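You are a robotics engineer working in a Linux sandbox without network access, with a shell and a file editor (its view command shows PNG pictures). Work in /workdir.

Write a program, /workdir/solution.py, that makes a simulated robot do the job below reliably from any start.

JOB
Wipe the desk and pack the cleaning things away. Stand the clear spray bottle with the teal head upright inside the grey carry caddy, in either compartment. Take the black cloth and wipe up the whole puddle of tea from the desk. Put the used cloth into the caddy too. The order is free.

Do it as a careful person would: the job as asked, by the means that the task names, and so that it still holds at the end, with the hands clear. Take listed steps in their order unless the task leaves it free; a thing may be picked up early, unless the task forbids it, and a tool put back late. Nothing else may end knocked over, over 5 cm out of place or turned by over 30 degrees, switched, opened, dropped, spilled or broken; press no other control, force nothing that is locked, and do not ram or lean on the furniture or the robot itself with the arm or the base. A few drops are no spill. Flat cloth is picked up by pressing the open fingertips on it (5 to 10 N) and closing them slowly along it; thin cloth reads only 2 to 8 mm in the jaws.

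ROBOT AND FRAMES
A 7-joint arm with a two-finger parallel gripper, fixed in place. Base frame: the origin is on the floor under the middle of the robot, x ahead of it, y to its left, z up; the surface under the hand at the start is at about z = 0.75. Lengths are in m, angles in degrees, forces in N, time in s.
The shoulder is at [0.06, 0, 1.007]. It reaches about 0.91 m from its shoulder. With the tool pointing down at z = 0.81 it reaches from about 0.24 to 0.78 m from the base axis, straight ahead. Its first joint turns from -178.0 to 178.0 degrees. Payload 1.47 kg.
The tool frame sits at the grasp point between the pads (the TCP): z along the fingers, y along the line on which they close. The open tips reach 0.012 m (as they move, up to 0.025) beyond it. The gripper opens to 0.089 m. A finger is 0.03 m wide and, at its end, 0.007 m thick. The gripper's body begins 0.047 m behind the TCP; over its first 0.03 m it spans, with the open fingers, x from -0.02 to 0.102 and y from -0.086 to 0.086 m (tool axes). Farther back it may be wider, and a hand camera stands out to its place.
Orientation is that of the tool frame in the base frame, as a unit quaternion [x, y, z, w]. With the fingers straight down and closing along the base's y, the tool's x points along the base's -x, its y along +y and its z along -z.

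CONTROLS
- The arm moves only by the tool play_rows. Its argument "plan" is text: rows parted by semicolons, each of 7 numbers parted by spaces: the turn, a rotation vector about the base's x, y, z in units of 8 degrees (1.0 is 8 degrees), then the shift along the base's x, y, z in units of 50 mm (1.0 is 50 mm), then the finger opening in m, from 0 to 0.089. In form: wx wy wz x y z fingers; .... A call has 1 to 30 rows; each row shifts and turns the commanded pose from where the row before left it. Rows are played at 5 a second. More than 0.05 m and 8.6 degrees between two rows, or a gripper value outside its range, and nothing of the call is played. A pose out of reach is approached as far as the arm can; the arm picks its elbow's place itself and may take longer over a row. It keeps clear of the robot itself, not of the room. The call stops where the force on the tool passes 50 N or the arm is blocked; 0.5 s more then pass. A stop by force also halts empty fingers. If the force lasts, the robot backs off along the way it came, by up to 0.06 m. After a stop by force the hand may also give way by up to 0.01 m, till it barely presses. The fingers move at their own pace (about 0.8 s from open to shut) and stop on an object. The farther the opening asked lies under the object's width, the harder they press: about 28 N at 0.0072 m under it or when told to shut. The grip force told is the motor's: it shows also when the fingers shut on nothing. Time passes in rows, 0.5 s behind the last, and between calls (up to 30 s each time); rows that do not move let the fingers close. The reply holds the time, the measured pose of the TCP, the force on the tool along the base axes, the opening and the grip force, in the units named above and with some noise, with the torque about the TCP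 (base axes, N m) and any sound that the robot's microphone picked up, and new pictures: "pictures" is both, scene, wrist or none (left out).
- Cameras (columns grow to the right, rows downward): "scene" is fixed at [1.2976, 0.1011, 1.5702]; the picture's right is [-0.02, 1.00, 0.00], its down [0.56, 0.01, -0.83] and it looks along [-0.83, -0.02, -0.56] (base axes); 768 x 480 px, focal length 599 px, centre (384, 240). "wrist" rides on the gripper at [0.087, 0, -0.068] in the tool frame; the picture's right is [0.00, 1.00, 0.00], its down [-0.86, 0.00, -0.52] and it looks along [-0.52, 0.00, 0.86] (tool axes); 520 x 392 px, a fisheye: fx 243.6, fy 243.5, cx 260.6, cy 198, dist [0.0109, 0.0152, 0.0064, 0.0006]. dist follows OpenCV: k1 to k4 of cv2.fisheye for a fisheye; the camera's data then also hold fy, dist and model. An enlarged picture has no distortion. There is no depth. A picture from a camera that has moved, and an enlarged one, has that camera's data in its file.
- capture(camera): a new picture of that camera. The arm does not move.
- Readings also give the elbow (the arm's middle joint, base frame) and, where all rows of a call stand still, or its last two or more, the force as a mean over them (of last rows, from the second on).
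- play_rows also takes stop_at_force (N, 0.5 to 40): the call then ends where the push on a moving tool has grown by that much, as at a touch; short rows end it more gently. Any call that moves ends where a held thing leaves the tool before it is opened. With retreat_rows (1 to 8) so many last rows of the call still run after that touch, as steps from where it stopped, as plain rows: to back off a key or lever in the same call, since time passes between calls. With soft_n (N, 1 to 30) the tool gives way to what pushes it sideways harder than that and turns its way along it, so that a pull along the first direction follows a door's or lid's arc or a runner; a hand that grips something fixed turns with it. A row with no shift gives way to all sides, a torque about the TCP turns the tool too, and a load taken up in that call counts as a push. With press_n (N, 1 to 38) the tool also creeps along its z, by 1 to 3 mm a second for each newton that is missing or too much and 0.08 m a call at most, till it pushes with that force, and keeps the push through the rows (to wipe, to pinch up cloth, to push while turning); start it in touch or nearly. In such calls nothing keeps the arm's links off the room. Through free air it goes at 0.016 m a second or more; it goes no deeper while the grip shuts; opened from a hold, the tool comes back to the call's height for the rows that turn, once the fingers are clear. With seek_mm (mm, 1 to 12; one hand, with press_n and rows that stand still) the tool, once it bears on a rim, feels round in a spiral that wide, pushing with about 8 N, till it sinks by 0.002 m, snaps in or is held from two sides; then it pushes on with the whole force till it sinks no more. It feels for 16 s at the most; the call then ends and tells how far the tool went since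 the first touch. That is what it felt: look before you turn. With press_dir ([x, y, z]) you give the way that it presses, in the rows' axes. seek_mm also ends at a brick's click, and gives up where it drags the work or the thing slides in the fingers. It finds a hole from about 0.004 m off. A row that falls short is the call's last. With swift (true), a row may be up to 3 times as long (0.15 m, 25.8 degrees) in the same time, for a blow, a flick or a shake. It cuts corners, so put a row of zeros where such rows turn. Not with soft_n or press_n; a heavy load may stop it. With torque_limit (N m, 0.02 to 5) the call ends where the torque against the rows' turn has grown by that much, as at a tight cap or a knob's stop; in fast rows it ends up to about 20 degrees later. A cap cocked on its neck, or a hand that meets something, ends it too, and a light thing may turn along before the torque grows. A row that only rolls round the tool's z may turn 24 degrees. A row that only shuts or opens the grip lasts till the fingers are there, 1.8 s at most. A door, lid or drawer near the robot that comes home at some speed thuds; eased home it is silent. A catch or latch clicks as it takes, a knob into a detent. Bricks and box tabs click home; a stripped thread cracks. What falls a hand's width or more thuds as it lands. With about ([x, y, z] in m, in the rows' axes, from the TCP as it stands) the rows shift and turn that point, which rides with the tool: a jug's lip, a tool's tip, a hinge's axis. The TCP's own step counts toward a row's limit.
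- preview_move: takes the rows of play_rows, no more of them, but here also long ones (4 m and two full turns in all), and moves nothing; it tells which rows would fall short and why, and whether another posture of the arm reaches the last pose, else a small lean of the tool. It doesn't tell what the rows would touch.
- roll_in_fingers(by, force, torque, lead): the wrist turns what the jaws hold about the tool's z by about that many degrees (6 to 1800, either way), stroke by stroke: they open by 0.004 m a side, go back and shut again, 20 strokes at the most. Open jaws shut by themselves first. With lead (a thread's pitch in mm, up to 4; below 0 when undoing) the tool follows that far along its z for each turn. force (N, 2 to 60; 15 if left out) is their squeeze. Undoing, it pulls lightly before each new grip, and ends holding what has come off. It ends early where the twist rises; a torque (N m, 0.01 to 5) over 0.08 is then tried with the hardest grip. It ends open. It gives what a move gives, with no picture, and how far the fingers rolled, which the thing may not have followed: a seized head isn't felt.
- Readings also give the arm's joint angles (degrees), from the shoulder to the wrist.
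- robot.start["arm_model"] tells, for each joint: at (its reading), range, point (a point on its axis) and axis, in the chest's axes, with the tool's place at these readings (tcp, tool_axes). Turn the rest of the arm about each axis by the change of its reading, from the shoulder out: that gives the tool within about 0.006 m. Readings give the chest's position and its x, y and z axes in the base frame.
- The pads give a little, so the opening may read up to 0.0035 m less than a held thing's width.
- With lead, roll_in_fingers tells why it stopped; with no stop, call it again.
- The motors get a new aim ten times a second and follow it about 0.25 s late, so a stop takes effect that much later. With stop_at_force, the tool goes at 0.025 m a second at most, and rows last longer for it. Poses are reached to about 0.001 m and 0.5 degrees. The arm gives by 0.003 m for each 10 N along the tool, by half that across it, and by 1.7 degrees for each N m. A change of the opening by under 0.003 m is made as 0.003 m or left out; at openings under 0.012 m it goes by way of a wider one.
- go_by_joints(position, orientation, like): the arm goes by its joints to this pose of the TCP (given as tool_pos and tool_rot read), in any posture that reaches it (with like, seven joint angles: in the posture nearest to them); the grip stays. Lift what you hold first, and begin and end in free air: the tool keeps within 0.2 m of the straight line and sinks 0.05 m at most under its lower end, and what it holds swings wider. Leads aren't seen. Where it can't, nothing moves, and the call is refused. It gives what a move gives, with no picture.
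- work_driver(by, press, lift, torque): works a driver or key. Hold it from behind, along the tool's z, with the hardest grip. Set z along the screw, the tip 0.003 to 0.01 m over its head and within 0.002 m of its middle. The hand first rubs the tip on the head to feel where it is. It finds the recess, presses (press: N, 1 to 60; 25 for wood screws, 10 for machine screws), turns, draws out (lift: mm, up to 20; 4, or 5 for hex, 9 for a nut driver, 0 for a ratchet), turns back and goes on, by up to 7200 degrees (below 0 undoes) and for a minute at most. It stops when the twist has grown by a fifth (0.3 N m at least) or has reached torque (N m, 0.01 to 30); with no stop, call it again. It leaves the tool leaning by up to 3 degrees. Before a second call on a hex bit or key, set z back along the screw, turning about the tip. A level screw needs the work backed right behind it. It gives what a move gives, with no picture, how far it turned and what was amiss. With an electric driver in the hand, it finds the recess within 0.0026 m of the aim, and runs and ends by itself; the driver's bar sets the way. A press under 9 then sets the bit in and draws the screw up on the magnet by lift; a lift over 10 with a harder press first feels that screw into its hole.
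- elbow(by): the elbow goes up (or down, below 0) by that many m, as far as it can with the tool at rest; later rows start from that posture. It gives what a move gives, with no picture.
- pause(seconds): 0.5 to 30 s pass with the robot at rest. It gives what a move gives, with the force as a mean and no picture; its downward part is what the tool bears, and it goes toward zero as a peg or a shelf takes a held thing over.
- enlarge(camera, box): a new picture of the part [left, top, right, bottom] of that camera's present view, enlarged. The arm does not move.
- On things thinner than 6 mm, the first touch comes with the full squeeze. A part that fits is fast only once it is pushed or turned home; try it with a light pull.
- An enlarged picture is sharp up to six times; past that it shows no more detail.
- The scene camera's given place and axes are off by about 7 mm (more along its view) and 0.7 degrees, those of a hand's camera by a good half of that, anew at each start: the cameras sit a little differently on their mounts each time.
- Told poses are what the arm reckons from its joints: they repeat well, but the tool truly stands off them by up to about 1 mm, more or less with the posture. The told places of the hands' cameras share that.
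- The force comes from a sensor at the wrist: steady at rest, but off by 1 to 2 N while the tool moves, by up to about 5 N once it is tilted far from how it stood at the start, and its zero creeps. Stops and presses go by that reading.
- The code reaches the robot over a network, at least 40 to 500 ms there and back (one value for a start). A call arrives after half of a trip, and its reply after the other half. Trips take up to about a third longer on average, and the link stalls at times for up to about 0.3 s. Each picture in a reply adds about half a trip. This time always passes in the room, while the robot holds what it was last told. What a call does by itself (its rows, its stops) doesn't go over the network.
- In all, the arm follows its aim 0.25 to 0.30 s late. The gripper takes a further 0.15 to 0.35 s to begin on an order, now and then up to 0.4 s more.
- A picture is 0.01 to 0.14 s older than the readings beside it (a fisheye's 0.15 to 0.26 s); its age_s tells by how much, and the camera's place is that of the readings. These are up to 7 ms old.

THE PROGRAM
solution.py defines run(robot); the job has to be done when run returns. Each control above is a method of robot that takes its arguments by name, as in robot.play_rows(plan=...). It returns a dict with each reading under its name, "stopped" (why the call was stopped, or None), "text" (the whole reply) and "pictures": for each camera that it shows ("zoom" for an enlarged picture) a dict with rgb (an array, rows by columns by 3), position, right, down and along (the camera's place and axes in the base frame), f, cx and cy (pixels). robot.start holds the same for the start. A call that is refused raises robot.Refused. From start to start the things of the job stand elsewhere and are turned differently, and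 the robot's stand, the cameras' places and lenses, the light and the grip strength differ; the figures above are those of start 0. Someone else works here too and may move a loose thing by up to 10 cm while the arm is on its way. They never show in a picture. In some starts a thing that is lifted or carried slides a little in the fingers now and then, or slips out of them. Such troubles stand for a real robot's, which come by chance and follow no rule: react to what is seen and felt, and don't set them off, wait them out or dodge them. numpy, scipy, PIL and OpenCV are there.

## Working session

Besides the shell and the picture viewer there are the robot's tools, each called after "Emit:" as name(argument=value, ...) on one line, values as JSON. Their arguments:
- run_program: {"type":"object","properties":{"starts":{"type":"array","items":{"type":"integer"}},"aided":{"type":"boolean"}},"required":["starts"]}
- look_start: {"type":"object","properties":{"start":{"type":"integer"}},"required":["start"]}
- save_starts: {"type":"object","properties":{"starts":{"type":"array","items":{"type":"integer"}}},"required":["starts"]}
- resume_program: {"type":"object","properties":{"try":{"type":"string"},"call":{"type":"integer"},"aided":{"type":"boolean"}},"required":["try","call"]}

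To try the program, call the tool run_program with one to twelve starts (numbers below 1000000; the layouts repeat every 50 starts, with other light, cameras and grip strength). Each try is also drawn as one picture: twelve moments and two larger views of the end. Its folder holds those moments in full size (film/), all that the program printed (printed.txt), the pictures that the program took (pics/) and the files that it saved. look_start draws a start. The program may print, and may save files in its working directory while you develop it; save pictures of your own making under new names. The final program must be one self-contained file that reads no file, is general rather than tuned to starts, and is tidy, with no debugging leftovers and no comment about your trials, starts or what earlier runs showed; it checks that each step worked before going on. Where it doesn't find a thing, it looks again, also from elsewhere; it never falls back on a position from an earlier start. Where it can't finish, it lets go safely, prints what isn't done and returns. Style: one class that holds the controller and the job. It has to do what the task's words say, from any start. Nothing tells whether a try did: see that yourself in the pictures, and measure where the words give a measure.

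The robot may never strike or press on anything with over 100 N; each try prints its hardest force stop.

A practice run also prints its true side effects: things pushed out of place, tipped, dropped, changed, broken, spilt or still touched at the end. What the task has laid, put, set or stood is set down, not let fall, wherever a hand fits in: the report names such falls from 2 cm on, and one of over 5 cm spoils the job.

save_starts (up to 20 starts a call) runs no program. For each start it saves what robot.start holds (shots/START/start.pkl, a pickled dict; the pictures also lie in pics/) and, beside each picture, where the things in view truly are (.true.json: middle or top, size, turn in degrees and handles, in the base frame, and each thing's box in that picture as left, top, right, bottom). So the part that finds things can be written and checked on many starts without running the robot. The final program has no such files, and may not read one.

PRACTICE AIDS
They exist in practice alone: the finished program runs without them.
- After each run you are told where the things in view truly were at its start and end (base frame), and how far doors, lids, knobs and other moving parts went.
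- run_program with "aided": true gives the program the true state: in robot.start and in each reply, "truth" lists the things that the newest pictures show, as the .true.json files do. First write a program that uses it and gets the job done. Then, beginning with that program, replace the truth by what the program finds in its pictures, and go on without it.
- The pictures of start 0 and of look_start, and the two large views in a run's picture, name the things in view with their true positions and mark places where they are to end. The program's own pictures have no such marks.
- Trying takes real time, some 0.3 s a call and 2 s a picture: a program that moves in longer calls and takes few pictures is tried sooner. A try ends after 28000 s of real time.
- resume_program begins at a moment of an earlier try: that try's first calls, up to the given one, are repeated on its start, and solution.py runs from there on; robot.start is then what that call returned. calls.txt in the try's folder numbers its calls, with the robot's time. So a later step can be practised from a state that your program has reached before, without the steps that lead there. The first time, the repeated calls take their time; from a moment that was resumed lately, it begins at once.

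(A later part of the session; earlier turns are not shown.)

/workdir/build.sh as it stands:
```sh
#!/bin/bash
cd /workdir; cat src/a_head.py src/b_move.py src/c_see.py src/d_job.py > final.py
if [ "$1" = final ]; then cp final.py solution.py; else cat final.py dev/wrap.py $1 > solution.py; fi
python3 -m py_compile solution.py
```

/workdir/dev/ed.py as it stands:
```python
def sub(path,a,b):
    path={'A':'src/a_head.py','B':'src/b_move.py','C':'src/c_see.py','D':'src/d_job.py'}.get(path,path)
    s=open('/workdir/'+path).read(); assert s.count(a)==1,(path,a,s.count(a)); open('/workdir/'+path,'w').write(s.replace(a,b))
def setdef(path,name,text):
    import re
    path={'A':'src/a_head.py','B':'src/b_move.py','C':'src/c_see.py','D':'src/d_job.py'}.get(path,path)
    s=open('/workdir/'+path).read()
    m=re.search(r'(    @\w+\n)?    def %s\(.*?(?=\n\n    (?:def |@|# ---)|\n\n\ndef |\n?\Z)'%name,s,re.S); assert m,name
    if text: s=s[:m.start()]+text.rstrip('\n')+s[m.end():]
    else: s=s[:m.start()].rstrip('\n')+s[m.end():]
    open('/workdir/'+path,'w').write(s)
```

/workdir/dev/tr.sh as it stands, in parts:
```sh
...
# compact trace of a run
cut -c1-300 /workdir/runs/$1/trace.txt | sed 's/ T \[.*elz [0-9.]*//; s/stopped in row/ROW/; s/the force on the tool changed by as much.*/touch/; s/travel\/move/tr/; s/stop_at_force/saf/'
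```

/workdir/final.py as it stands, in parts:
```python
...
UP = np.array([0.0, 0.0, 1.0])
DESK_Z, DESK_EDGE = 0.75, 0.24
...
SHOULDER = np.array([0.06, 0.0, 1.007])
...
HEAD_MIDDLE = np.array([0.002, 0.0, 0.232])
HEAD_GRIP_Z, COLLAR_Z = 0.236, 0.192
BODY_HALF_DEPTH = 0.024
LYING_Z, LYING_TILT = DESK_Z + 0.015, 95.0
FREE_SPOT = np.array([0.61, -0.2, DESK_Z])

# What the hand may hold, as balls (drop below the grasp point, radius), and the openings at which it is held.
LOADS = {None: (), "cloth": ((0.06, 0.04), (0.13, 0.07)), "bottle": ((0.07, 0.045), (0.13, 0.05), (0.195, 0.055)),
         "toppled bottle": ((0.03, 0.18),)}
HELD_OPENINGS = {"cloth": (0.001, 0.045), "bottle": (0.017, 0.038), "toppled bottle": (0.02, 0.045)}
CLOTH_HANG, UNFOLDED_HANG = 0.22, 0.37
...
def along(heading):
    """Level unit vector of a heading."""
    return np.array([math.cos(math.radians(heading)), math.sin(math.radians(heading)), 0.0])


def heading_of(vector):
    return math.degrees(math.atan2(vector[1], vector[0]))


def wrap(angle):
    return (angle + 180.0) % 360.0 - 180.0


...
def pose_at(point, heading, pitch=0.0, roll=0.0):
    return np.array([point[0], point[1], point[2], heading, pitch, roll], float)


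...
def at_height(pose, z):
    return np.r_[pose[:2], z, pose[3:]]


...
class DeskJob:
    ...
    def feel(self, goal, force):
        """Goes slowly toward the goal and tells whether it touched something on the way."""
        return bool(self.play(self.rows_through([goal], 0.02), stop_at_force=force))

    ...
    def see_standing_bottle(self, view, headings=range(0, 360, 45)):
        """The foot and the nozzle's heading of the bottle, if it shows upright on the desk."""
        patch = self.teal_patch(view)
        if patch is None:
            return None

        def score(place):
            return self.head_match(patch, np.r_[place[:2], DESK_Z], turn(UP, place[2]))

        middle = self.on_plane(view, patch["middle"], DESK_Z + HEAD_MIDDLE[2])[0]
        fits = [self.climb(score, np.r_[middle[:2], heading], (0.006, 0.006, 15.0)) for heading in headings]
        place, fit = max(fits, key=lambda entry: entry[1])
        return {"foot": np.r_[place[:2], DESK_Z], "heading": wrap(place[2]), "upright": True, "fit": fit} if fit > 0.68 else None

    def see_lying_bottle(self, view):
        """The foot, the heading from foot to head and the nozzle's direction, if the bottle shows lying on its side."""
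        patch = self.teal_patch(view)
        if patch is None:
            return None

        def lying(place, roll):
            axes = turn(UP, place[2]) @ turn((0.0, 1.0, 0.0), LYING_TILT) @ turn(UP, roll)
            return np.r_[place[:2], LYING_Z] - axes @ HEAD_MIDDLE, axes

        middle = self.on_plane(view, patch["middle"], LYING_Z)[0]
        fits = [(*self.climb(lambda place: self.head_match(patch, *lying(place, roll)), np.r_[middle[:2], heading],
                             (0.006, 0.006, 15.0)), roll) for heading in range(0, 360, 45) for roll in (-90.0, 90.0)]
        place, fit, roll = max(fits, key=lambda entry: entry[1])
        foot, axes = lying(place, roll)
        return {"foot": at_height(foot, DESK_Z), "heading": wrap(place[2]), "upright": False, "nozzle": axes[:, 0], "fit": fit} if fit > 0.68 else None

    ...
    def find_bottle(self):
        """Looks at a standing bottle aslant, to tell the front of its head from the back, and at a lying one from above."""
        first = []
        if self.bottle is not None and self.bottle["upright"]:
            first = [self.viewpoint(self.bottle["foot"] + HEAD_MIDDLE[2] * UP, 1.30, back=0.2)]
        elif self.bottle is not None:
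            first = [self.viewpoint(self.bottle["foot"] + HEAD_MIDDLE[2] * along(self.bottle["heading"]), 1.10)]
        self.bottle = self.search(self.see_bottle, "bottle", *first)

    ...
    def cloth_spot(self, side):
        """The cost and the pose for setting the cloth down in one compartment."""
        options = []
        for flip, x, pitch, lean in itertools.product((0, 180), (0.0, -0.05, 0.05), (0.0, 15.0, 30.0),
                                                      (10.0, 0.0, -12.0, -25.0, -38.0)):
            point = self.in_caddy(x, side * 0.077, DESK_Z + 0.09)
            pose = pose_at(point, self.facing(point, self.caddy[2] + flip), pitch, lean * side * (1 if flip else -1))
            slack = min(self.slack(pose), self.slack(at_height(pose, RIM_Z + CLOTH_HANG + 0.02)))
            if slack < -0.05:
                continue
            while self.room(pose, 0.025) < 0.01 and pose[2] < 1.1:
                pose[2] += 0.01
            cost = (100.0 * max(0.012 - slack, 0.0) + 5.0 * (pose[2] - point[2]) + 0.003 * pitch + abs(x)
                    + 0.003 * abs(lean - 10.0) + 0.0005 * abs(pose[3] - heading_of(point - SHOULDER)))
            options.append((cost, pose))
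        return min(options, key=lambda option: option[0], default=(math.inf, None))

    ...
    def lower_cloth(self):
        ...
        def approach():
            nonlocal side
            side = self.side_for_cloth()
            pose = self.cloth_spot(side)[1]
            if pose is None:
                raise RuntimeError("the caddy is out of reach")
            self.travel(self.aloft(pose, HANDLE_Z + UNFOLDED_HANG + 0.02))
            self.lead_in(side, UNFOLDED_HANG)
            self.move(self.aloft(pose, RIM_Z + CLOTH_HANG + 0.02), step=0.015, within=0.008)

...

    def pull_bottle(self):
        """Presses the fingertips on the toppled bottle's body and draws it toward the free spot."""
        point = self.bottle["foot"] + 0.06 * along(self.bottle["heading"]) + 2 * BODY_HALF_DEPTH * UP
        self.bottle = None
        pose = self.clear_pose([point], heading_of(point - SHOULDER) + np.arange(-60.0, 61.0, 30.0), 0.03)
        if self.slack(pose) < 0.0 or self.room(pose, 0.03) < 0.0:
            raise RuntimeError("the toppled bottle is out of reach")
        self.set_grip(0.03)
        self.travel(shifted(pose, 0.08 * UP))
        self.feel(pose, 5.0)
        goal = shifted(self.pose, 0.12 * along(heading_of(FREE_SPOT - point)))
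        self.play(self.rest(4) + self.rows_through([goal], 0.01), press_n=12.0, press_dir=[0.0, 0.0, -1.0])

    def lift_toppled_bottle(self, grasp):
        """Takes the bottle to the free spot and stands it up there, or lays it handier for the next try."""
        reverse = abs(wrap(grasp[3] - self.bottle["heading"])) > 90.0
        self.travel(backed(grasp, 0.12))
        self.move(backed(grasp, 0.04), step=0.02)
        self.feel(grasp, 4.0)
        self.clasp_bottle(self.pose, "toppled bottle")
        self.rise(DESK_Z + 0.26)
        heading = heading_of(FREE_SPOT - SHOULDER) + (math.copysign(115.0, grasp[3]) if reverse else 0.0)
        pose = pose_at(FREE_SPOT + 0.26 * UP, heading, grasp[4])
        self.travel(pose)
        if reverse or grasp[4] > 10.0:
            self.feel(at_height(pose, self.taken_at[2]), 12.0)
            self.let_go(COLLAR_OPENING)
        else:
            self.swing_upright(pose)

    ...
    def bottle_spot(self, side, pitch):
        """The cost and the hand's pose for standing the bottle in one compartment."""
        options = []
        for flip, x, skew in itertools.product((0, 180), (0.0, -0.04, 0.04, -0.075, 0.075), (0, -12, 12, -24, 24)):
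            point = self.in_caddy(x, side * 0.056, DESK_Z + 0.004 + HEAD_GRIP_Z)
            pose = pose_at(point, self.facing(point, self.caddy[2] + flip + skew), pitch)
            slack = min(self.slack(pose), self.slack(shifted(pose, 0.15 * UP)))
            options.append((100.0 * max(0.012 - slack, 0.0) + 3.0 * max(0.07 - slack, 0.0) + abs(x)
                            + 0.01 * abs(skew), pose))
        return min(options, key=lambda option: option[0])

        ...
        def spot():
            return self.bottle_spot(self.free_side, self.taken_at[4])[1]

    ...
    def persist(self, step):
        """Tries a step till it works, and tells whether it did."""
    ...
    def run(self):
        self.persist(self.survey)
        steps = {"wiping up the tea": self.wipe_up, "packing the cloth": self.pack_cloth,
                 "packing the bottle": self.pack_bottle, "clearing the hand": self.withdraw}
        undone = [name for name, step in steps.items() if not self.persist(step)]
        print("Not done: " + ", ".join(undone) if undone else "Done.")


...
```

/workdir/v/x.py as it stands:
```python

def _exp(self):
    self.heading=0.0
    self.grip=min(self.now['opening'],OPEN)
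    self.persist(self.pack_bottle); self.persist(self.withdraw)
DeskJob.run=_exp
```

```bash
cd /workdir && python3 - <<'E'
import glob,pickle,numpy as np
S=[pickle.load(open(f,'rb')) for f in glob.glob('shots/*/start.pkl')]
print(len(S),{tuple(np.round(s['chest position'],3)) for s in S})
print(np.round(np.ptp([s['tool_pos'] for s in S],axis=0),3), np.round(np.min([s['joint angles'] for s in S],axis=0)), np.round(np.max([s['joint angles'] for s in S],axis=0)))
E
cd dev && cat > e.py <<'E'
from ed import *
sub('A','FREE_SPOT = np.array([0.61, -0.2, DESK_Z])\n','HANDY_REACH = 0.585\n')
sub('A','''# What the hand may hold, as balls (drop below the grasp point, radius), and the openings at which it is held.
LOADS = {None: (), "cloth": ((0.06, 0.04), (0.13, 0.07)), "bottle": ((0.07, 0.045), (0.13, 0.05), (0.195, 0.055)),
         "toppled bottle": ((0.03, 0.18),)}
''','''# What the hand may hold, as balls (drop below the grasp point, radius), and the openings at which it is held.
LOADS = {None: (), "cloth": ((0.06, 0.04), (0.13, 0.07)),
         "bottle": ((0.07, 0.045), (0.13, 0.05), (0.195, 0.055)), "toppled bottle": ((0.03, 0.18),)}
''')
sub('C','''        return {"foot": np.r_[place[:2], DESK_Z], "heading": wrap(place[2]), "upright": True, "fit": fit} if fit > 0.68 else None''',
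'''        if fit < LEAST_HEAD_FIT:
            return None
        return {"foot": np.r_[place[:2], DESK_Z], "heading": wrap(place[2]), "upright": True, "fit": fit}''')
sub('C','''        foot, axes = lying(place, roll)
        return {"foot": at_height(foot, DESK_Z), "heading": wrap(place[2]), "upright": False, "nozzle": axes[:, 0], "fit": fit} if fit > 0.68 else None''',
'''        if fit < LEAST_HEAD_FIT:
            return None
        foot, axes = lying(place, roll)
        return {"foot": at_height(foot, DESK_Z), "heading": wrap(place[2]), "upright": False, "fit": fit,
                "nozzle": axes[:, 0]}''')
sub('A','HEAD_GRIP_Z, COLLAR_Z','LEAST_HEAD_FIT = 0.68\nHEAD_GRIP_Z, COLLAR_Z')
sub('C','''"""The foot, the heading from foot to head and the nozzle's direction, if the bottle shows lying on its side."""''',
 '''"""The foot, the heading from foot to head and the nozzle's direction of a bottle that lies on its side."""''')
sub('D','''"""Looks at a standing bottle aslant, to tell the front of its head from the back, and at a lying one from above."""''',
 '''"""Looks at a standing bottle aslant, to tell its front from its back, and at a lying one from above."""''')
sub('D','''    def pull_bottle(self):''','''    def free_spot(self):
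        """A place on the desk at a handy reach, on the side away from the caddy."""
        spots = [at_height(SHOULDER, DESK_Z) + HANDY_REACH * along(bearing) for bearing in (-20.0, 20.0)]
        return max(spots, key=lambda spot: np.linalg.norm(spot[:2] - self.caddy[:2]))

    def pull_bottle(self):''')
sub('D','heading_of(FREE_SPOT - point)','heading_of(self.free_spot() - point)')
sub('D','''        heading = heading_of(FREE_SPOT - SHOULDER) + (math.copysign(115.0, grasp[3]) if reverse else 0.0)
        pose = pose_at(FREE_SPOT + 0.26 * UP, heading, grasp[4])''','''        spot = self.free_spot()
        heading = heading_of(spot - SHOULDER) + (math.copysign(115.0, grasp[3]) if reverse else 0.0)
        pose = pose_at(spot + 0.26 * UP, heading, grasp[4])''')
sub('D','''            if slack < -0.05:
                continue
''','')
sub('D','''        return min(options, key=lambda option: option[0], default=(math.inf, None))''','''        return min(options, key=lambda option: option[0])''')
sub('D','''            if pose is None:
                raise RuntimeError("the caddy is out of reach")
''','')
sub('D','''        undone = [name for name, step in steps.items() if not self.persist(step)]''','''        undone = [name for name, step in steps.items() if self.caddy is None or not self.persist(step)]''')
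E
python3 e.py; cd ..; ./build.sh v/x.py; awk 'length>120{print FILENAME": "FNR": "length}' final.py; python3 - <<'E'
import re,ast
s=open('/workdir/final.py').read(); t=ast.parse(s)
names=set(re.findall(r'\b[A-Z][A-Z_]+\b',s))|{n.name for n in ast.walk(t) if isinstance(n,ast.FunctionDef)}|{'itertools','math','cv2','ndimage','optimize','spatial'}
print([n for n in names if len(re.findall(r'\b%s\b'%n,s))<2])
E
```

```text
20 {(np.float64(-0.0), np.float64(0.0), np.float64(1.007))}
[0.195 0.607 0.109] [-101.  -53.  -43.   72.  -45.  100. -146.] [100.  -3.  43.  98.  32. 133. 154.]
['BORDER_REPLICATE', 'BORDER_CONSTANT', '__init__']
```

Emit:
resume_program(try="014_start157", call=56, aided=true)

```text
start 157: the program ran to its end; ended at 401 s after 90 calls; force stops 0; side effects: none; picture: runs/038_start157/film.png
truly, at the start (base frame, m): spray bottle middle [0.814, 0.119, 0.85], turned -71.0 degrees; cleaning caddy middle [0.487, 0.473, 0.855], turned 117.0 degrees; cloth middle [0.571, -0.336, 0.752], its own corners [[0.441, -0.14, 0.751], [0.49, -0.154, 0.751], [0.795, -0.361, 0.751], [0.781, -0.278, 0.751]], 54% lying open
truly, at the end (base frame, m): spray bottle middle [0.531, 0.503, 0.854], turned 106.0 degrees; cleaning caddy middle [0.487, 0.473, 0.855], turned 117.0 degrees; cloth middle [0.432, 0.437, 0.791], its own corners [[0.411, 0.378, 0.755], [0.422, 0.41, 0.76], [0.41, 0.392, 0.756], [0.395, 0.403, 0.784]], 12% lying open
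truly, parts that move: spray nozzle turns from 0 (shut) to 90 (open) degrees: 0 at the start, 0 to 0 on the way, 0 at the end; spray trigger turns from 0 (shut) to 19 (open) degrees: -0 at the start, -0 to -0 on the way, -0 at the end
pack_bottle: the arm fell short of a pose
pack_bottle: the arm fell short of a pose
```

Emit:
resume_program(try="014_start163", call=48, aided=true)

```text
start 163: the program ran to its end; ended at 304 s after 82 calls; force stops 0; side effects: none; picture: runs/039_start163/film.png
truly, at the start (base frame, m): spray bottle middle [0.764, 0.019, 0.85], turned -71.0 degrees; cleaning caddy middle [0.538, 0.248, 0.855], turned 1.0 degrees; cloth middle [0.521, -0.436, 0.752], its own corners [[0.39, -0.24, 0.751], [0.44, -0.254, 0.751], [0.745, -0.461, 0.751], [0.731, -0.378, 0.751]], 54% lying open
truly, at the end (base frame, m): spray bottle middle [0.544, 0.302, 0.854], turned 2.0 degrees; cleaning caddy middle [0.538, 0.248, 0.855], turned 1.0 degrees; cloth middle [0.533, 0.193, 0.784], its own corners [[0.472, 0.235, 0.757], [0.519, 0.196, 0.761], [0.609, 0.242, 0.755], [0.551, 0.214, 0.755]], 11% lying open; spray head middle [0.549, 0.302, 0.888], turned 2.0 degrees; spray nozzle middle [0.603, 0.304, 0.999], turned to 0.0 degrees (shut 0.0, open 90.0); spray trigger middle [0.58, 0.303, 0.964], turned to -0.0 degrees (shut 0.0, open 19.0)
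truly, parts that move: spray nozzle turns from 0 (shut) to 90 (open) degrees: 0 at the start, 0 to 0 on the way, 0 at the end; spray trigger turns from 0 (shut) to 19 (open) degrees: -0 at the start, -0 to -0 on the way, -0 at the end
```

Emit:
resume_program(try="013_start153", call=50, aided=true)

```text
start 153: the program ran to its end; ended at 371 s after 93 calls; force stops 0; side effects: none; picture: runs/040_start153/film.png
truly, at the start (base frame, m): spray bottle middle [0.764, 0.069, 0.85], turned -71.0 degrees; cleaning caddy middle [0.397, 0.314, 0.855], turned -146.0 degrees; cloth middle [0.521, -0.386, 0.752], its own corners [[0.391, -0.19, 0.751], [0.44, -0.204, 0.751], [0.745, -0.411, 0.751], [0.731, -0.328, 0.751]], 54% lying open
truly, at the end (base frame, m): spray bottle middle [0.398, 0.382, 0.854], turned 34.0 degrees; cleaning caddy middle [0.397, 0.314, 0.855], turned -146.0 degrees; cloth middle [0.429, 0.259, 0.79], its own corners [[0.353, 0.191, 0.755], [0.361, 0.191, 0.758], [0.408, 0.292, 0.755], [0.392, 0.296, 0.818]], 9% lying open
truly, parts that move: spray nozzle turns from 0 (shut) to 90 (open) degrees: 0 at the start, 0 to 0.2 on the way, 0.2 at the end; spray trigger turns from 0 (shut) to 19 (open) degrees: -0 at the start, -0 to -0 on the way, -0 at the end
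pack_bottle: the arm fell short of a pose
```

```bash
cd /workdir && for r in 038_start157 040_start153; do echo == $r; cut -c1-330 runs/$r/trace.txt | grep -v "^  " | sed 's/ F \[.* q \[/ q[/; s/_exp\/pack_bottle\///' | grep -B3 -A1 "recover" | cut -c1-220 | head -40; done; ./build.sh
```

```text
== 038_start157
289.6 pick_bottle/set_grip  0.420 -0.000 1.249 0 32 -0 q[-4, -40, 2, 117, 3, 72, -2] elz 1.26  
293.1 pick_bottle/travel/move  0.606 -0.273 1.070 75 45 0 q[-36, 59, -40, 22, 78, 124, -108] elz 1.12  
294.4 pick_bottle/travel/move  0.606 -0.273 1.070 75 45 0 q[-36, 59, -40, 22, 78, 124, -107] elz 1.12  
296.4 _exp/recover  0.561 -0.250 1.150 75 45 0 q[-31, 43, -38, 37, 69, 128, -109] elz 1.19  
299.7 _exp/recover/unwind {'position': [0.42, 0.0, 1.25], 'like': [0.0, -41.0, 0.0, 117.0, 0.0, 72.0, 0.0], 'orientation': [0.9612616959383189, 0.0, 0.27563735581699916, 0.0]} 0.419 0.000 1.250 -0 32 -0 q[0, -40, 0, 117,
301.0 _exp/recover/rise/move  0.420 -0.000 1.250 0 32 -0 q[0, -40, 0, 117, 0, 72, 0] elz 1.26  
302.8 _exp/recover/set_grip  0.420 -0.000 1.250 0 32 -0 q[0, -40, 0, 117, 0, 72, 0] elz 1.26  
306.2 bottle_packed/look_into_caddy/find_caddy/search/travel/move  0.449 0.430 1.206 48 20 0 q[22, 9, 31, 74, -6, 78, 4] elz 1.29  
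--
336.8 lower_bottle/go_over_caddy/travel/move  0.553 -0.174 1.239 75 45 -0 q[112, -42, -107, 43, 4, 112, -77] elz 1.21  
342.4 lower_bottle/go_over_caddy/travel/move  0.517 0.455 1.236 104 45 -0 q[175, -48, -94, 52, -19, 81, -47] elz 1.20  
343.5 lower_bottle/go_over_caddy/travel/move  0.516 0.456 1.235 104 45 -0 q[175, -48, -94, 52, -19, 81, -47] elz 1.20  
344.7 _exp/recover  0.515 0.454 1.239 104 45 -0 q[175, -47, -94, 52, -19, 82, -46] elz 1.20  
349.3 _exp/recover/unwind {'position': [0.42, 0.0, 1.25], 'like': [0.0, -41.0, 0.0, 117.0, 0.0, 72.0, 0.0], 'orientation': [0.9239989674530371, 0.0, 0.3823949635464898, 0.0]} 0.420 0.000 1.250 0 45 -0 q[0, -50, 0, 130, 0
350.7 _exp/recover/rise/move  0.420 0.000 1.250 0 45 -0 q[0, -50, 0, 130, 0, 55, 0] elz 1.23  
355.6 lower_bottle/go_over_caddy/travel/move  0.517 0.476 1.234 104 45 0 q[36, 34, -10, 40, 49, 92, -68] elz 1.22  
== 040_start153
278.8 pick_bottle/set_grip  0.421 0.000 1.250 -0 32 0 q[80, 32, -132, 84, -132, -92, 142] elz 1.27  
281.5 pick_bottle/travel/move  0.545 -0.189 1.124 49 41 -0 q[131, -49, -137, 31, -173, -94, 110] elz 1.17  
282.6 pick_bottle/travel/move  0.545 -0.190 1.122 50 41 -0 q[132, -50, -137, 29, -173, -95, 110] elz 1.17  
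283.8 _exp/recover  0.543 -0.188 1.127 50 41 -0 q[133, -50, -137, 27, -173, -96, 110] elz 1.16  
289.0 _exp/recover/unwind {'position': [0.42, 0.0, 1.25], 'like': [0.0, -41.0, 0.0, 117.0, 0.0, 72.0, 0.0], 'orientation': [0.9612616959383189, 0.0, 0.27563735581699916, 0.0]} 0.420 -0.000 1.250 0 32 -0 q[0, -41, 0, 117,
290.4 _exp/recover/rise/move  0.420 -0.000 1.250 0 32 -0 q[0, -41, 0, 117, 0, 71, 0] elz 1.26  
292.2 _exp/recover/set_grip  0.420 -0.000 1.250 0 32 -0 q[0, -41, 0, 117, 0, 71, 0] elz 1.26  
295.0 bottle_packed/look_into_caddy/find_caddy/search/travel/move  0.351 0.277 1.207 43 20 -0 q[19, -28, 16, 109, 11, 78, -9] elz 1.29  
```

Emit:
run_program(starts=[401,403,404,406,407,409,410,412,413,415,416,418], aided=true)

```text
start 401: the program ran to its end; ended at 182 s after 79 calls; force stops 0; side effects: none; picture: runs/041_start401/film.png
truly, at the start (base frame, m): spray bottle middle [0.814, 0.069, 0.85], turned -71.0 degrees; cleaning caddy middle [0.484, 0.316, 0.855], turned -116.0 degrees; cloth middle [0.571, -0.386, 0.752], its own corners [[0.441, -0.19, 0.751], [0.49, -0.204, 0.751], [0.795, -0.411, 0.751], [0.781, -0.328, 0.751]], 54% lying open
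truly, at the end (base frame, m): spray bottle middle [0.527, 0.303, 0.854], turned 64.0 degrees; cleaning caddy middle [0.484, 0.316, 0.855], turned -116.0 degrees; cloth middle [0.42, 0.331, 0.791], its own corners [[0.378, 0.328, 0.755], [0.379, 0.319, 0.764], [0.418, 0.381, 0.755], [0.408, 0.364, 0.756]], 9% lying open; spray head middle [0.529, 0.308, 0.888], turned 64.0 degrees
truly, parts that move: spray nozzle turns from 0 (shut) to 90 (open) degrees: 0 at the start, 0 to 0 on the way, 0 at the end; spray trigger turns from 0 (shut) to 19 (open) degrees: -0 at the start, -0 to -0 on the way, -0 at the end
Done.

start 403: the program ran to its end; ended at 169 s after 70 calls; force stops 0; side effects: none; picture: runs/041_start403/film.png
truly, at the start (base frame, m): spray bottle middle [0.764, 0.069, 0.85], turned -71.0 degrees; cleaning caddy middle [0.397, 0.314, 0.855], turned -146.0 degrees; cloth middle [0.521, -0.385, 0.752], its own corners [[0.391, -0.19, 0.751], [0.44, -0.204, 0.751], [0.745, -0.41, 0.751], [0.731, -0.328, 0.751]], 54% lying open
truly, at the end (base frame, m): spray bottle middle [0.408, 0.38, 0.854], turned 34.0 degrees; cleaning caddy middle [0.397, 0.314, 0.855], turned -146.0 degrees; cloth middle [0.423, 0.267, 0.785], its own corners [[0.353, 0.216, 0.755], [0.351, 0.229, 0.764], [0.373, 0.289, 0.79], [0.45, 0.341, 0.841]], 11% lying open
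truly, parts that move: spray nozzle turns from 0 (shut) to 90 (open) degrees: 0 at the start, 0 to 0 on the way, 0 at the end; spray trigger turns from 0 (shut) to 19 (open) degrees: -0 at the start, -0 to -0 on the way, -0 at the end
Done.

start 404: the program ran to its end; ended at 208 s after 80 calls; force stops 0; side effects: none; picture: runs/041_start404/film.png
truly, at the start (base frame, m): spray bottle middle [0.764, 0.119, 0.85], turned -71.0 degrees; cleaning caddy middle [0.425, 0.456, 0.855], turned 148.0 degrees; cloth middle [0.521, -0.336, 0.752], its own corners [[0.391, -0.14, 0.751], [0.44, -0.154, 0.751], [0.745, -0.361, 0.751], [0.731, -0.278, 0.751]], 54% lying open; spray nozzle middle [0.783, 0.063, 0.995], turned to 0.0 degrees (shut 0.0, open 90.0)
truly, at the end (base frame, m): spray bottle middle [0.446, 0.512, 0.854], turned -17.0 degrees; cleaning caddy middle [0.425, 0.456, 0.855], turned 148.0 degrees; cloth middle [0.377, 0.419, 0.786], its own corners [[0.387, 0.472, 0.757], [0.375, 0.427, 0.756], [0.429, 0.445, 0.755], [0.38, 0.437, 0.755]], 10% lying open
truly, parts that move: spray nozzle turns from 0 (shut) to 90 (open) degrees: 0 at the start, 0 to 0 on the way, 0 at the end; spray trigger turns from 0 (shut) to 19 (open) degrees: -0 at the start, -0 to -0 on the way, -0 at the end
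Done.

start 406: the program ran to its end; ended at 169 s after 70 calls; force stops 0; side effects: none; picture: runs/041_start406/film.png
truly, at the start (base frame, m): spray bottle middle [0.814, 0.119, 0.85], turned -71.0 degrees; cleaning caddy middle [0.565, 0.481, 0.855], turned 64.0 degrees; cloth middle [0.571, -0.336, 0.752], its own corners [[0.441, -0.14, 0.751], [0.49, -0.154, 0.751], [0.795, -0.361, 0.751], [0.781, -0.278, 0.751]], 54% lying open
truly, at the end (base frame, m): spray bottle middle [0.617, 0.463, 0.854], turned 65.0 degrees; cleaning caddy middle [0.565, 0.481, 0.855], turned 64.0 degrees; cloth middle [0.501, 0.507, 0.79], its own corners [[0.465, 0.49, 0.755], [0.477, 0.49, 0.757], [0.467, 0.509, 0.755], [0.51, 0.506, 0.758]], 10% lying open
truly, parts that move: spray nozzle turns from 0 (shut) to 90 (open) degrees: 0 at the start, 0 to 0 on the way, 0 at the end; spray trigger turns from 0 (shut) to 19 (open) degrees: -0 at the start, -0 to -0 on the way, -0 at the end
Done.

start 407: the program ran to its end; ended at 173 s after 72 calls; force stops 0; side effects: none; picture: runs/041_start407/film.png
truly, at the start (base frame, m): spray bottle middle [0.814, 0.119, 0.85], turned -71.0 degrees; cleaning caddy middle [0.487, 0.473, 0.855], turned 117.0 degrees; cloth middle [0.571, -0.336, 0.752], its own corners [[0.441, -0.14, 0.751], [0.49, -0.154, 0.751], [0.795, -0.361, 0.751], [0.781, -0.278, 0.751]], 54% lying open
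truly, at the end (base frame, m): spray bottle middle [0.529, 0.501, 0.854], turned 104.0 degrees; cleaning caddy middle [0.487, 0.473, 0.855], turned 117.0 degrees; cloth middle [0.429, 0.436, 0.791], its own corners [[0.411, 0.399, 0.758], [0.434, 0.414, 0.76], [0.395, 0.449, 0.755], [0.404, 0.441, 0.755]], 10% lying open
truly, parts that move: spray nozzle turns from 0 (shut) to 90 (open) degrees: 0 at the start, 0 to 0 on the way, 0 at the end; spray trigger turns from 0 (shut) to 19 (open) degrees: -0 at the start, -0 to -0 on the way, -0 at the end
Done.

start 409: the program ran to its end; ended at 220 s after 93 calls; force stops 0; side effects: none; picture: runs/041_start409/film.png
truly, at the start (base frame, m): spray bottle middle [0.764, 0.019, 0.85], turned -71.0 degrees; cleaning caddy middle [0.357, 0.325, 0.855], turned -83.0 degrees; cloth middle [0.521, -0.436, 0.752], its own corners [[0.39, -0.24, 0.751], [0.44, -0.254, 0.751], [0.745, -0.461, 0.751], [0.731, -0.378, 0.751]], 54% lying open
truly, at the end (base frame, m): spray bottle middle [0.409, 0.335, 0.854], turned 98.0 degrees; cleaning caddy middle [0.357, 0.325, 0.855], turned -83.0 degrees; cloth middle [0.293, 0.316, 0.786], its own corners [[0.271, 0.285, 0.756], [0.268, 0.309, 0.761], [0.27, 0.349, 0.755], [0.271, 0.327, 0.755]], 11% lying open; spray head middle [0.408, 0.34, 0.888], turned 98.0 degrees
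truly, parts that move: spray nozzle turns from 0 (shut) to 90 (open) degrees: 0 at the start, 0 to 0 on the way, 0 at the end; spray trigger turns from 0 (shut) to 19 (open) degrees: -0 at the start, -0 to -0 on the way, -0 at the end
pack_bottle: the bottle slipped out of the fingers
Done.

start 410: the program ran to its end; ended at 184 s after 73 calls; force stops 0; side effects: none; picture: runs/041_start410/film.png
truly, at the start (base frame, m): spray bottle middle [0.814, 0.069, 0.85], turned -71.0 degrees; cleaning caddy middle [0.441, 0.412, 0.855], turned -108.0 degrees; cloth middle [0.571, -0.386, 0.752], its own corners [[0.441, -0.19, 0.751], [0.49, -0.204, 0.751], [0.795, -0.411, 0.751], [0.781, -0.328, 0.751]], 54% lying open
truly, at the end (base frame, m): spray bottle middle [0.491, 0.401, 0.854], turned 72.0 degrees; cleaning caddy middle [0.441, 0.412, 0.855], turned -108.0 degrees; cloth middle [0.374, 0.429, 0.792], its own corners [[0.325, 0.367, 0.755], [0.315, 0.361, 0.759], [0.338, 0.453, 0.755], [0.356, 0.418, 0.755]], 10% lying open
truly, parts that move: spray nozzle turns from 0 (shut) to 90 (open) degrees: 0 at the start, 0 to 0 on the way, 0 at the end; spray trigger turns from 0 (shut) to 19 (open) degrees: -0 at the start, -0 to -0 on the way, -0 at the end
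Done.

start 412: the program ran to its end; ended at 210 s after 83 calls; force stops 0; side effects: none; picture: runs/041_start412/film.png
truly, at the start (base frame, m): spray bottle middle [0.764, 0.119, 0.85], turned -71.0 degrees; cleaning caddy middle [0.4, 0.304, 0.855], turned -117.0 degrees; cloth middle [0.521, -0.336, 0.752], its own corners [[0.391, -0.14, 0.751], [0.44, -0.154, 0.751], [0.745, -0.361, 0.751], [0.731, -0.278, 0.751]], 54% lying open
truly, at the end (base frame, m): spray bottle middle [0.453, 0.289, 0.854], turned 63.0 degrees; cleaning caddy middle [0.4, 0.304, 0.855], turned -117.0 degrees; cloth middle [0.337, 0.333, 0.791], its own corners [[0.295, 0.319, 0.763], [0.325, 0.317, 0.755], [0.284, 0.318, 0.755], [0.302, 0.329, 0.755]], 10% lying open; spray head middle [0.455, 0.293, 0.888], turned 63.0 degrees; spray nozzle middle [0.48, 0.341, 0.999], turned to 0.0 degrees (shut 0.0, open 90.0); spray trigger middle [0.469, 0.321, 0.964], turned to -0.0 degrees (shut 0.0, open 19.0)
truly, parts that move: spray nozzle turns from 0 (shut) to 90 (open) degrees: 0 at the start, 0 to 0 on the way, 0 at the end; spray trigger turns from 0 (shut) to 19 (open) degrees: -0 at the start, -0 to -0 on the way, -0 at the end
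Done.

start 413: the program ran to its end; ended at 187 s after 70 calls; force stops 0; side effects: none; picture: runs/041_start413/film.png
truly, at the start (base frame, m): spray bottle middle [0.764, 0.019, 0.85], turned -71.0 degrees; cleaning caddy middle [0.538, 0.248, 0.855], turned 1.0 degrees; cloth middle [0.521, -0.436, 0.752], its own corners [[0.39, -0.24, 0.751], [0.44, -0.254, 0.751], [0.745, -0.461, 0.751], [0.731, -0.378, 0.751]], 54% lying open
truly, at the end (base frame, m): spray bottle middle [0.538, 0.306, 0.854], turned 3.0 degrees; cleaning caddy middle [0.538, 0.248, 0.855], turned 1.0 degrees; cloth middle [0.543, 0.18, 0.791], its own corners [[0.477, 0.199, 0.755], [0.501, 0.23, 0.767], [0.593, 0.177, 0.755], [0.609, 0.21, 0.756]], 10% lying open; spray head middle [0.543, 0.306, 0.888], turned 3.0 degrees; spray nozzle middle [0.597, 0.309, 0.999], turned to 0.0 degrees (shut 0.0, open 90.0); spray trigger middle [0.574, 0.308, 0.964], turned to -0.0 degrees (shut 0.0, open 19.0)
truly, parts that move: spray nozzle turns from 0 (shut) to 90 (open) degrees: 0 at the start, 0 to 0 on the way, 0 at the end; spray trigger turns from 0 (shut) to 19 (open) degrees: -0 at the start, -0 to -0 on the way, -0 at the end
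Done.

start 415: the program ran to its end; ended at 160 s after 69 calls; force stops 0; side effects: none; picture: runs/041_start415/film.png
truly, at the start (base frame, m): spray bottle middle [0.764, 0.019, 0.85], turned -71.0 degrees; cleaning caddy middle [0.365, 0.263, 0.855], turned -12.0 degrees; cloth middle [0.521, -0.436, 0.752], its own corners [[0.39, -0.24, 0.751], [0.44, -0.254, 0.751], [0.745, -0.461, 0.751], [0.731, -0.378, 0.751]], 54% lying open
truly, at the end (base frame, m): spray bottle middle [0.379, 0.311, 0.854], turned -11.0 degrees; cleaning caddy middle [0.365, 0.263, 0.855], turned -12.0 degrees; cloth middle [0.349, 0.2, 0.791], its own corners [[0.291, 0.232, 0.755], [0.297, 0.246, 0.757], [0.383, 0.209, 0.755], [0.38, 0.251, 0.756]], 10% lying open; spray nozzle middle [0.437, 0.3, 0.999], turned to 0.0 degrees (shut 0.0, open 90.0); spray head middle [0.384, 0.31, 0.888], turned -11.0 degrees; spray trigger middle [0.415, 0.305, 0.964], turned to -0.0 degrees (shut 0.0, open 19.0)
truly, parts that move: spray nozzle turns from 0 (shut) to 90 (open) degrees: 0 at the start, 0 to 0 on the way, 0 at the end; spray trigger turns from 0 (shut) to 19 (open) degrees: -0 at the start, -0 to -0 on the way, -0 at the end
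Done.

start 416: the program ran to its end; ended at 250 s after 114 calls; force stops 0; side effects: spray bottle was dropped, not set down; spray bottle was let fall 6 cm into its place; picture: runs/041_start416/film.png
truly, at the start (base frame, m): spray bottle middle [0.764, 0.069, 0.85], turned -71.0 degrees; cleaning caddy middle [0.432, 0.472, 0.855], turned -72.0 degrees; cloth middle [0.521, -0.386, 0.752], its own corners [[0.391, -0.19, 0.751], [0.44, -0.204, 0.751], [0.745, -0.411, 0.751], [0.731, -0.328, 0.751]], 54% lying open
truly, at the end (base frame, m): spray bottle middle [0.535, 0.376, 0.854], turned 41.0 degrees; cleaning caddy middle [0.44, 0.467, 0.855], turned -71.0 degrees; cloth middle [0.382, 0.43, 0.79], its own corners [[0.355, 0.419, 0.755], [0.352, 0.414, 0.757], [0.362, 0.444, 0.755], [0.367, 0.43, 0.758]], 9% lying open
truly, parts that move: spray nozzle turns from 0 (shut) to 90 (open) degrees: 0 at the start, 0 to 0 on the way, 0 at the end; spray trigger turns from 0 (shut) to 19 (open) degrees: -0 at the start, -0 to -0 on the way, -0 at the end
pack_bottle: the bottle did not come down on the caddy's floor
pack_bottle: the bottle did not come down on the caddy's floor
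pack_bottle: the bottle did not come down on the caddy's floor
pack_bottle: the bottle did not come down on the caddy's floor
pack_bottle: the bottle did not come down on the caddy's floor
withdraw: the bottle slipped out of the fingers
Not done: packing the bottle

start 418: the program ran to its end; ended at 199 s after 76 calls; force stops 0; side effects: none; picture: runs/041_start418/film.png
truly, at the start (base frame, m): spray bottle middle [0.764, 0.069, 0.85], turned -71.0 degrees; cleaning caddy middle [0.588, 0.376, 0.855], turned -67.0 degrees; cloth middle [0.521, -0.386, 0.752], its own corners [[0.391, -0.19, 0.751], [0.44, -0.204, 0.751], [0.745, -0.411, 0.751], [0.731, -0.328, 0.751]], 54% lying open
truly, at the end (base frame, m): spray bottle middle [0.634, 0.403, 0.854], turned 90.0 degrees; cleaning caddy middle [0.588, 0.376, 0.855], turned -67.0 degrees; cloth middle [0.528, 0.339, 0.791], its own corners [[0.496, 0.319, 0.755], [0.509, 0.334, 0.76], [0.523, 0.378, 0.755], [0.491, 0.326, 0.755]], 9% lying open
truly, parts that move: spray nozzle turns from 0 (shut) to 90 (open) degrees: 0 at the start, 0 to 0 on the way, 0 at the end; spray trigger turns from 0 (shut) to 19 (open) degrees: -0 at the start, -0 to -0 on the way, -0 at the end
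Done.
```

```bash
cd /workdir && cut -c1-330 runs/041_start416/trace.txt | sed 's/ q \[.*elz [0-9.]*//; s/stopped in row/ROW/; s/the force on the tool changed by as much.*/touch/; s/travel\/move/tr/; s/stop_at_force/saf/; s/pack_bottle\///' | sed -n '/pick_bottle\/set_grip/,$p' | cut -c1-200 | head -110
```

```text
116.1 pick_bottle/set_grip  0.540 0.047 1.192 5 39 0 F [-0.6, -0.3, 0.2] o 0.0888 0.1 T [0.03, -0.06, 0.02]  
119.4 pick_bottle/tr  0.737 0.139 1.063 -68 45 -0 F [-0.4, -0.4, 0.0] o 0.0888 0.0 T [0.03, -0.03, 0.04]  
  pic 12 pick_bottle/confirm_bottle/look
    see_standing_bottle [0.766, 0.066, 0.75] -70 fit 0.87
121.4 pick_bottle/move  0.752 0.106 1.029 -70 45 0 F [-0.5, -0.3, 0.2] o 0.0888 0.1 T [0.05, -0.05, 0.05]  
  pic 13 pick_bottle/confirm_bottle/look
    see_standing_bottle [0.765, 0.066, 0.75] -71 fit 0.87
123.3 pick_bottle/move  0.765 0.066 0.985 -71 45 0 F [-0.3, 0.0, 0.7] o 0.0888 0.1 T [0.06, 0.0, 0.03]  
  pic 14 pick_bottle/confirm_bottle/look
    see_standing_bottle [0.764, 0.069, 0.75] -70 fit 0.93
129.3 pick_bottle/clasp_bottle/set_grip  0.765 0.066 0.986 -71 45 0 F [-0.4, -0.1, 0.8] o 0.0248 27.3 T [0.08, 0.03, 0.02]  
131.3 pick_bottle/move  0.746 0.064 1.066 -70 45 -0 F [-0.3, -0.1, -2.0] o 0.0248 28.4 T [0.08, -0.01, 0.03]  
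133.8 lower_bottle/go_over_caddy/tr  0.745 0.065 1.150 -17 45 -0 F [-0.6, -0.1, -2.3] o 0.0248 27.4 T [0.03, -0.03, 0.02]  
138.2 lower_bottle/go_over_caddy/tr  0.487 0.488 1.235 108 45 0 F [-0.7, -0.3, -2.3] o 0.0248 26.9 T [-0.01, -0.1, -0.1]  
    TRUTH spray bottle [0.483, 0.499, 1.053] 107.0 6 None
  pic 15 lower_bottle/go_over_caddy/caddy_stayed/look
    see_caddy None
141.6 lower_bottle/go_over_caddy/find_caddy/search/tr  0.585 0.275 1.207 52 45 0 F [-0.7, -0.2, -2.3] o 0.0248 27.5 T [0.0, -0.06, -0.06]  
    TRUTH spray bottle [0.591, 0.284, 1.024] 50.0 6 None
  pic 16 lower_bottle/go_over_caddy/find_caddy/search/look
    see_caddy [0.429, 0.476, 108.819]
145.1 lower_bottle/go_over_caddy/tr  0.481 0.495 1.234 109 45 -0 F [-0.8, -0.1, -1.9] o 0.0248 26.8 T [-0.08, -0.12, -0.09]  
    TRUTH spray bottle [0.478, 0.505, 1.052] 108.0 6 None
  pic 17 lower_bottle/go_over_caddy/caddy_stayed/look
    see_caddy None
147.6 lower_bottle/go_over_caddy/tr  0.482 0.493 1.140 109 45 0 F [-0.9, -0.1, -2.1] o 0.0248 27.3 T [-0.06, -0.11, -0.1]  
    TRUTH spray bottle [0.479, 0.503, 0.957] 108.0 6 None
  pic 18 lower_bottle/go_over_caddy/caddy_stayed/look
    see_caddy [0.43, 0.473, 108.18]
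149.4 lower_bottle/move  0.484 0.491 1.141 108 45 0 F [-0.7, -0.1, -2.1] o 0.0248 27.1 T [-0.05, -0.09, -0.09]  
154.3 lower_bottle/feel {'saf': 3.0} 0.484 0.491 1.040 108 45 0 F [-0.9, -0.2, -1.6] o 0.0248 26.4 T [-0.01, -0.11, -0.09] ROW 6: touch
156.4 recover/rise/move  0.484 0.490 1.150 108 45 0 F [-0.9, -0.2, -2.3] o 0.0248 26.9 T [-0.02, -0.11, -0.11]  
    recover None
158.7 lower_bottle/go_over_caddy/tr  0.483 0.490 1.236 108 45 0 F [-0.8, -0.1, -2.2] o 0.0248 26.9 T [-0.04, -0.11, -0.09]  
    TRUTH spray bottle [0.48, 0.498, 1.053] 107.0 5 None
  pic 19 lower_bottle/go_over_caddy/caddy_stayed/look
    see_caddy None
162.8 lower_bottle/go_over_caddy/find_caddy/search/tr  0.583 0.280 1.206 52 45 0 F [-0.8, -0.3, -2.2] o 0.0248 27.8 T [0.0, -0.08, -0.06]  
    TRUTH spray bottle [0.587, 0.287, 1.023] 51.0 5 None
  pic 20 lower_bottle/go_over_caddy/find_caddy/search/look
    see_caddy [0.428, 0.475, 108.448]
166.3 lower_bottle/go_over_caddy/tr  0.482 0.493 1.235 108 45 -0 F [-0.8, -0.3, -2.0] o 0.0248 27.0 T [-0.03, -0.12, -0.1]  
    TRUTH spray bottle [0.479, 0.502, 1.052] 107.0 5 None
  pic 21 lower_bottle/go_over_caddy/caddy_stayed/look
    see_caddy None
168.8 lower_bottle/go_over_caddy/tr  0.481 0.492 1.140 108 45 0 F [-0.7, -0.2, -2.0] o 0.0248 26.8 T [-0.04, -0.11, -0.08]  
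    TRUTH spray bottle [0.478, 0.499, 0.957] 107.0 5 None
  pic 22 lower_bottle/go_over_caddy/caddy_stayed/look
    see_caddy [0.431, 0.472, 106.734]
170.6 lower_bottle/move  0.485 0.488 1.141 107 45 -0 F [-0.7, -0.1, -2.1] o 0.0248 27.2 T [-0.05, -0.09, -0.09]  
175.6 lower_bottle/feel {'saf': 3.0} 0.484 0.488 1.040 107 45 0 F [-1.0, -0.1, -1.6] o 0.0248 26.8 T [-0.03, -0.13, -0.1] ROW 6: touch
177.6 recover/rise/move  0.484 0.489 1.150 107 45 0 F [-0.8, -0.2, -2.2] o 0.0248 26.8 T [-0.02, -0.11, -0.1]  
    recover None
179.1 lower_bottle/go_over_caddy/tr  0.484 0.487 1.235 107 45 0 F [-1.1, -0.3, -2.0] o 0.0248 27.1 T [-0.03, -0.15, -0.12]  
    TRUTH spray bottle [0.482, 0.494, 1.052] 106.0 4 None
  pic 23 lower_bottle/go_over_caddy/caddy_stayed/look
    see_caddy None
182.4 lower_bottle/go_over_caddy/find_caddy/search/tr  0.583 0.278 1.206 52 45 0 F [-1.1, -0.3, -2.2] o 0.0248 27.1 T [0.0, -0.11, -0.08]  
    TRUTH spray bottle [0.587, 0.283, 1.023] 51.0 4 None
  pic 24 lower_bottle/go_over_caddy/find_caddy/search/look
    see_caddy [0.428, 0.475, 108.602]
185.7 lower_bottle/go_over_caddy/tr  0.481 0.493 1.235 108 45 0 F [-0.8, -0.2, -2.3] o 0.0248 27.0 T [-0.01, -0.11, -0.1]  
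    TRUTH spray bottle [0.479, 0.499, 1.052] 107.0 4 None
  pic 25 lower_bottle/go_over_caddy/caddy_stayed/look
    see_caddy [0.433, 0.473, 109.097]
188.3 lower_bottle/go_over_caddy/tr  0.486 0.490 1.140 109 45 -0 F [-1.1, -0.2, -1.9] o 0.0248 27.3 T [-0.07, -0.15, -0.11]  
    TRUTH spray bottle [0.484, 0.496, 0.956] 108.0 4 None
  pic 26 lower_bottle/go_over_caddy/caddy_stayed/look
    see_caddy [0.43, 0.471, 108.287]
190.2 lower_bottle/move  0.483 0.489 1.140 108 45 -0 F [-0.9, -0.2, -1.9] o 0.0248 26.9 T [-0.04, -0.13, -0.11]  
195.2 lower_bottle/feel {'saf': 3.0} 0.483 0.489 1.039 108 45 -0 F [-1.0, -0.1, -1.6] o 0.0248 27.2 T [-0.08, -0.13, -0.11] ROW 6: touch
197.3 recover/rise/move  0.483 0.489 1.150 108 45 -0 F [-0.9, 0.1, -2.0] o 0.0248 27.1 T [-0.07, -0.13, -0.1]  
    recover None
198.7 lower_bottle/go_over_caddy/tr  0.483 0.488 1.235 108 45 -0 F [-0.8, -0.1, -2.1] o 0.0248 27.4 T [-0.04, -0.11, -0.08]  
    TRUTH spray bottle [0.481, 0.493, 1.052] 107.0 4 None
  pic 27 lower_bottle/go_over_caddy/caddy_stayed/look
    see_caddy None
202.1 lower_bottle/go_over_caddy/find_caddy/search/tr  0.582 0.277 1.206 52 45 0 F [-1.3, -0.1, -2.1] o 0.0248 26.6 T [-0.03, -0.13, -0.1]  
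    TRUTH spray bottle [0.584, 0.282, 1.023] 51.0 4 None
  pic 28 lower_bottle/go_over_caddy/find_caddy/search/look
    see_caddy [0.428, 0.476, 108.976]
204.2 lower_bottle/go_over_caddy/tr  0.582 0.277 1.240 52 45 0 F [-0.9, -0.2, -2.4] o 0.0248 27.0 T [0.01, -0.1, -0.07]  
206.8 lower_bottle/go_over_caddy/tr  0.482 0.494 1.235 109 45 -0 F [-0.9, -0.1, -2.0] o 0.0248 26.9 T [-0.05, -0.12, -0.11]  
    TRUTH spray bottle [0.481, 0.499, 1.053] 108.0 4 None
  pic 29 lower_bottle/go_over_caddy/caddy_stayed/look
    see_caddy None
209.3 lower_bottle/go_over_caddy/tr  0.480 0.494 1.140 109 45 0 F [-0.8, -0.3, -1.9] o 0.0248 26.8 T [-0.03, -0.12, -0.1]  
    TRUTH spray bottle [0.478, 0.498, 0.957] 108.0 4 None
  pic 30 lower_bottle/go_over_caddy/caddy_stayed/look
    see_caddy [0.431, 0.473, 108.886]
211.3 lower_bottle/move  0.484 0.491 1.140 109 45 0 F [-0.8, 0.1, -1.8] o 0.0248 27.4 T [-0.07, -0.12, -0.09]  
216.3 lower_bottle/feel {'saf': 3.0} 0.483 0.491 1.039 109 45 0 F [-1.1, -0.3, -1.6] o 0.0248 27.0 T [-0.02, -0.14, -0.12] ROW 6: touch
218.3 recover/rise/move  0.484 0.491 1.149 109 45 -0 F [-1.1, -0.3, -2.0] o 0.0248 26.6 T [-0.03, -0.14, -0.13]  
    recover None
219.8 lower_bottle/go_over_caddy/tr  0.484 0.492 1.236 109 45 0 F [-1.2, -0.4, -1.8] o 0.0248 26.7 T [0.0, -0.15, -0.14]  
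    TRUTH spray bottle [0.482, 0.496, 1.053] 108.0 3 None
  pic 31 lower_bottle/go_over_caddy/caddy_stayed/look
    see_caddy None
223.1 lower_bottle/go_over_caddy/find_caddy/search/tr  0.584 0.279 1.206 52 45 0 F [-1.3, -0.2, -2.2] o 0.0248 26.4 T [0.0, -0.13, -0.09]  
    TRUTH spray bottle [0.585, 0.282, 1.023] 51.0 3 None
  pic 32 lower_bottle/go_over_caddy/find_caddy/search/look
    see_caddy [0.428, 0.475, 108.674]
226.4 lower_bottle/go_over_caddy/tr  0.481 0.493 1.235 109 45 0 F [-1.1, -0.3, -1.8] o 0.0248 26.6 T [-0.04, -0.15, -0.12]  
    TRUTH spray bottle [0.479, 0.497, 1.052] 108.0 4 None
  pic 33 lower_bottle/go_over_caddy/caddy_stayed/look
    see_caddy None
228.9 lower_bottle/go_over_caddy/tr  0.482 0.493 1.140 109 45 0 F [-1.2, -0.1, -1.9] o 0.0248 26.0 T [-0.04, -0.16, -0.13]  
    TRUTH spray bottle [0.48, 0.495, 0.957] 108.0 3 None
  pic 34 lower_bottle/go_over_caddy/caddy_stayed/look
    see_caddy [0.431, 0.473, 108.458]
```

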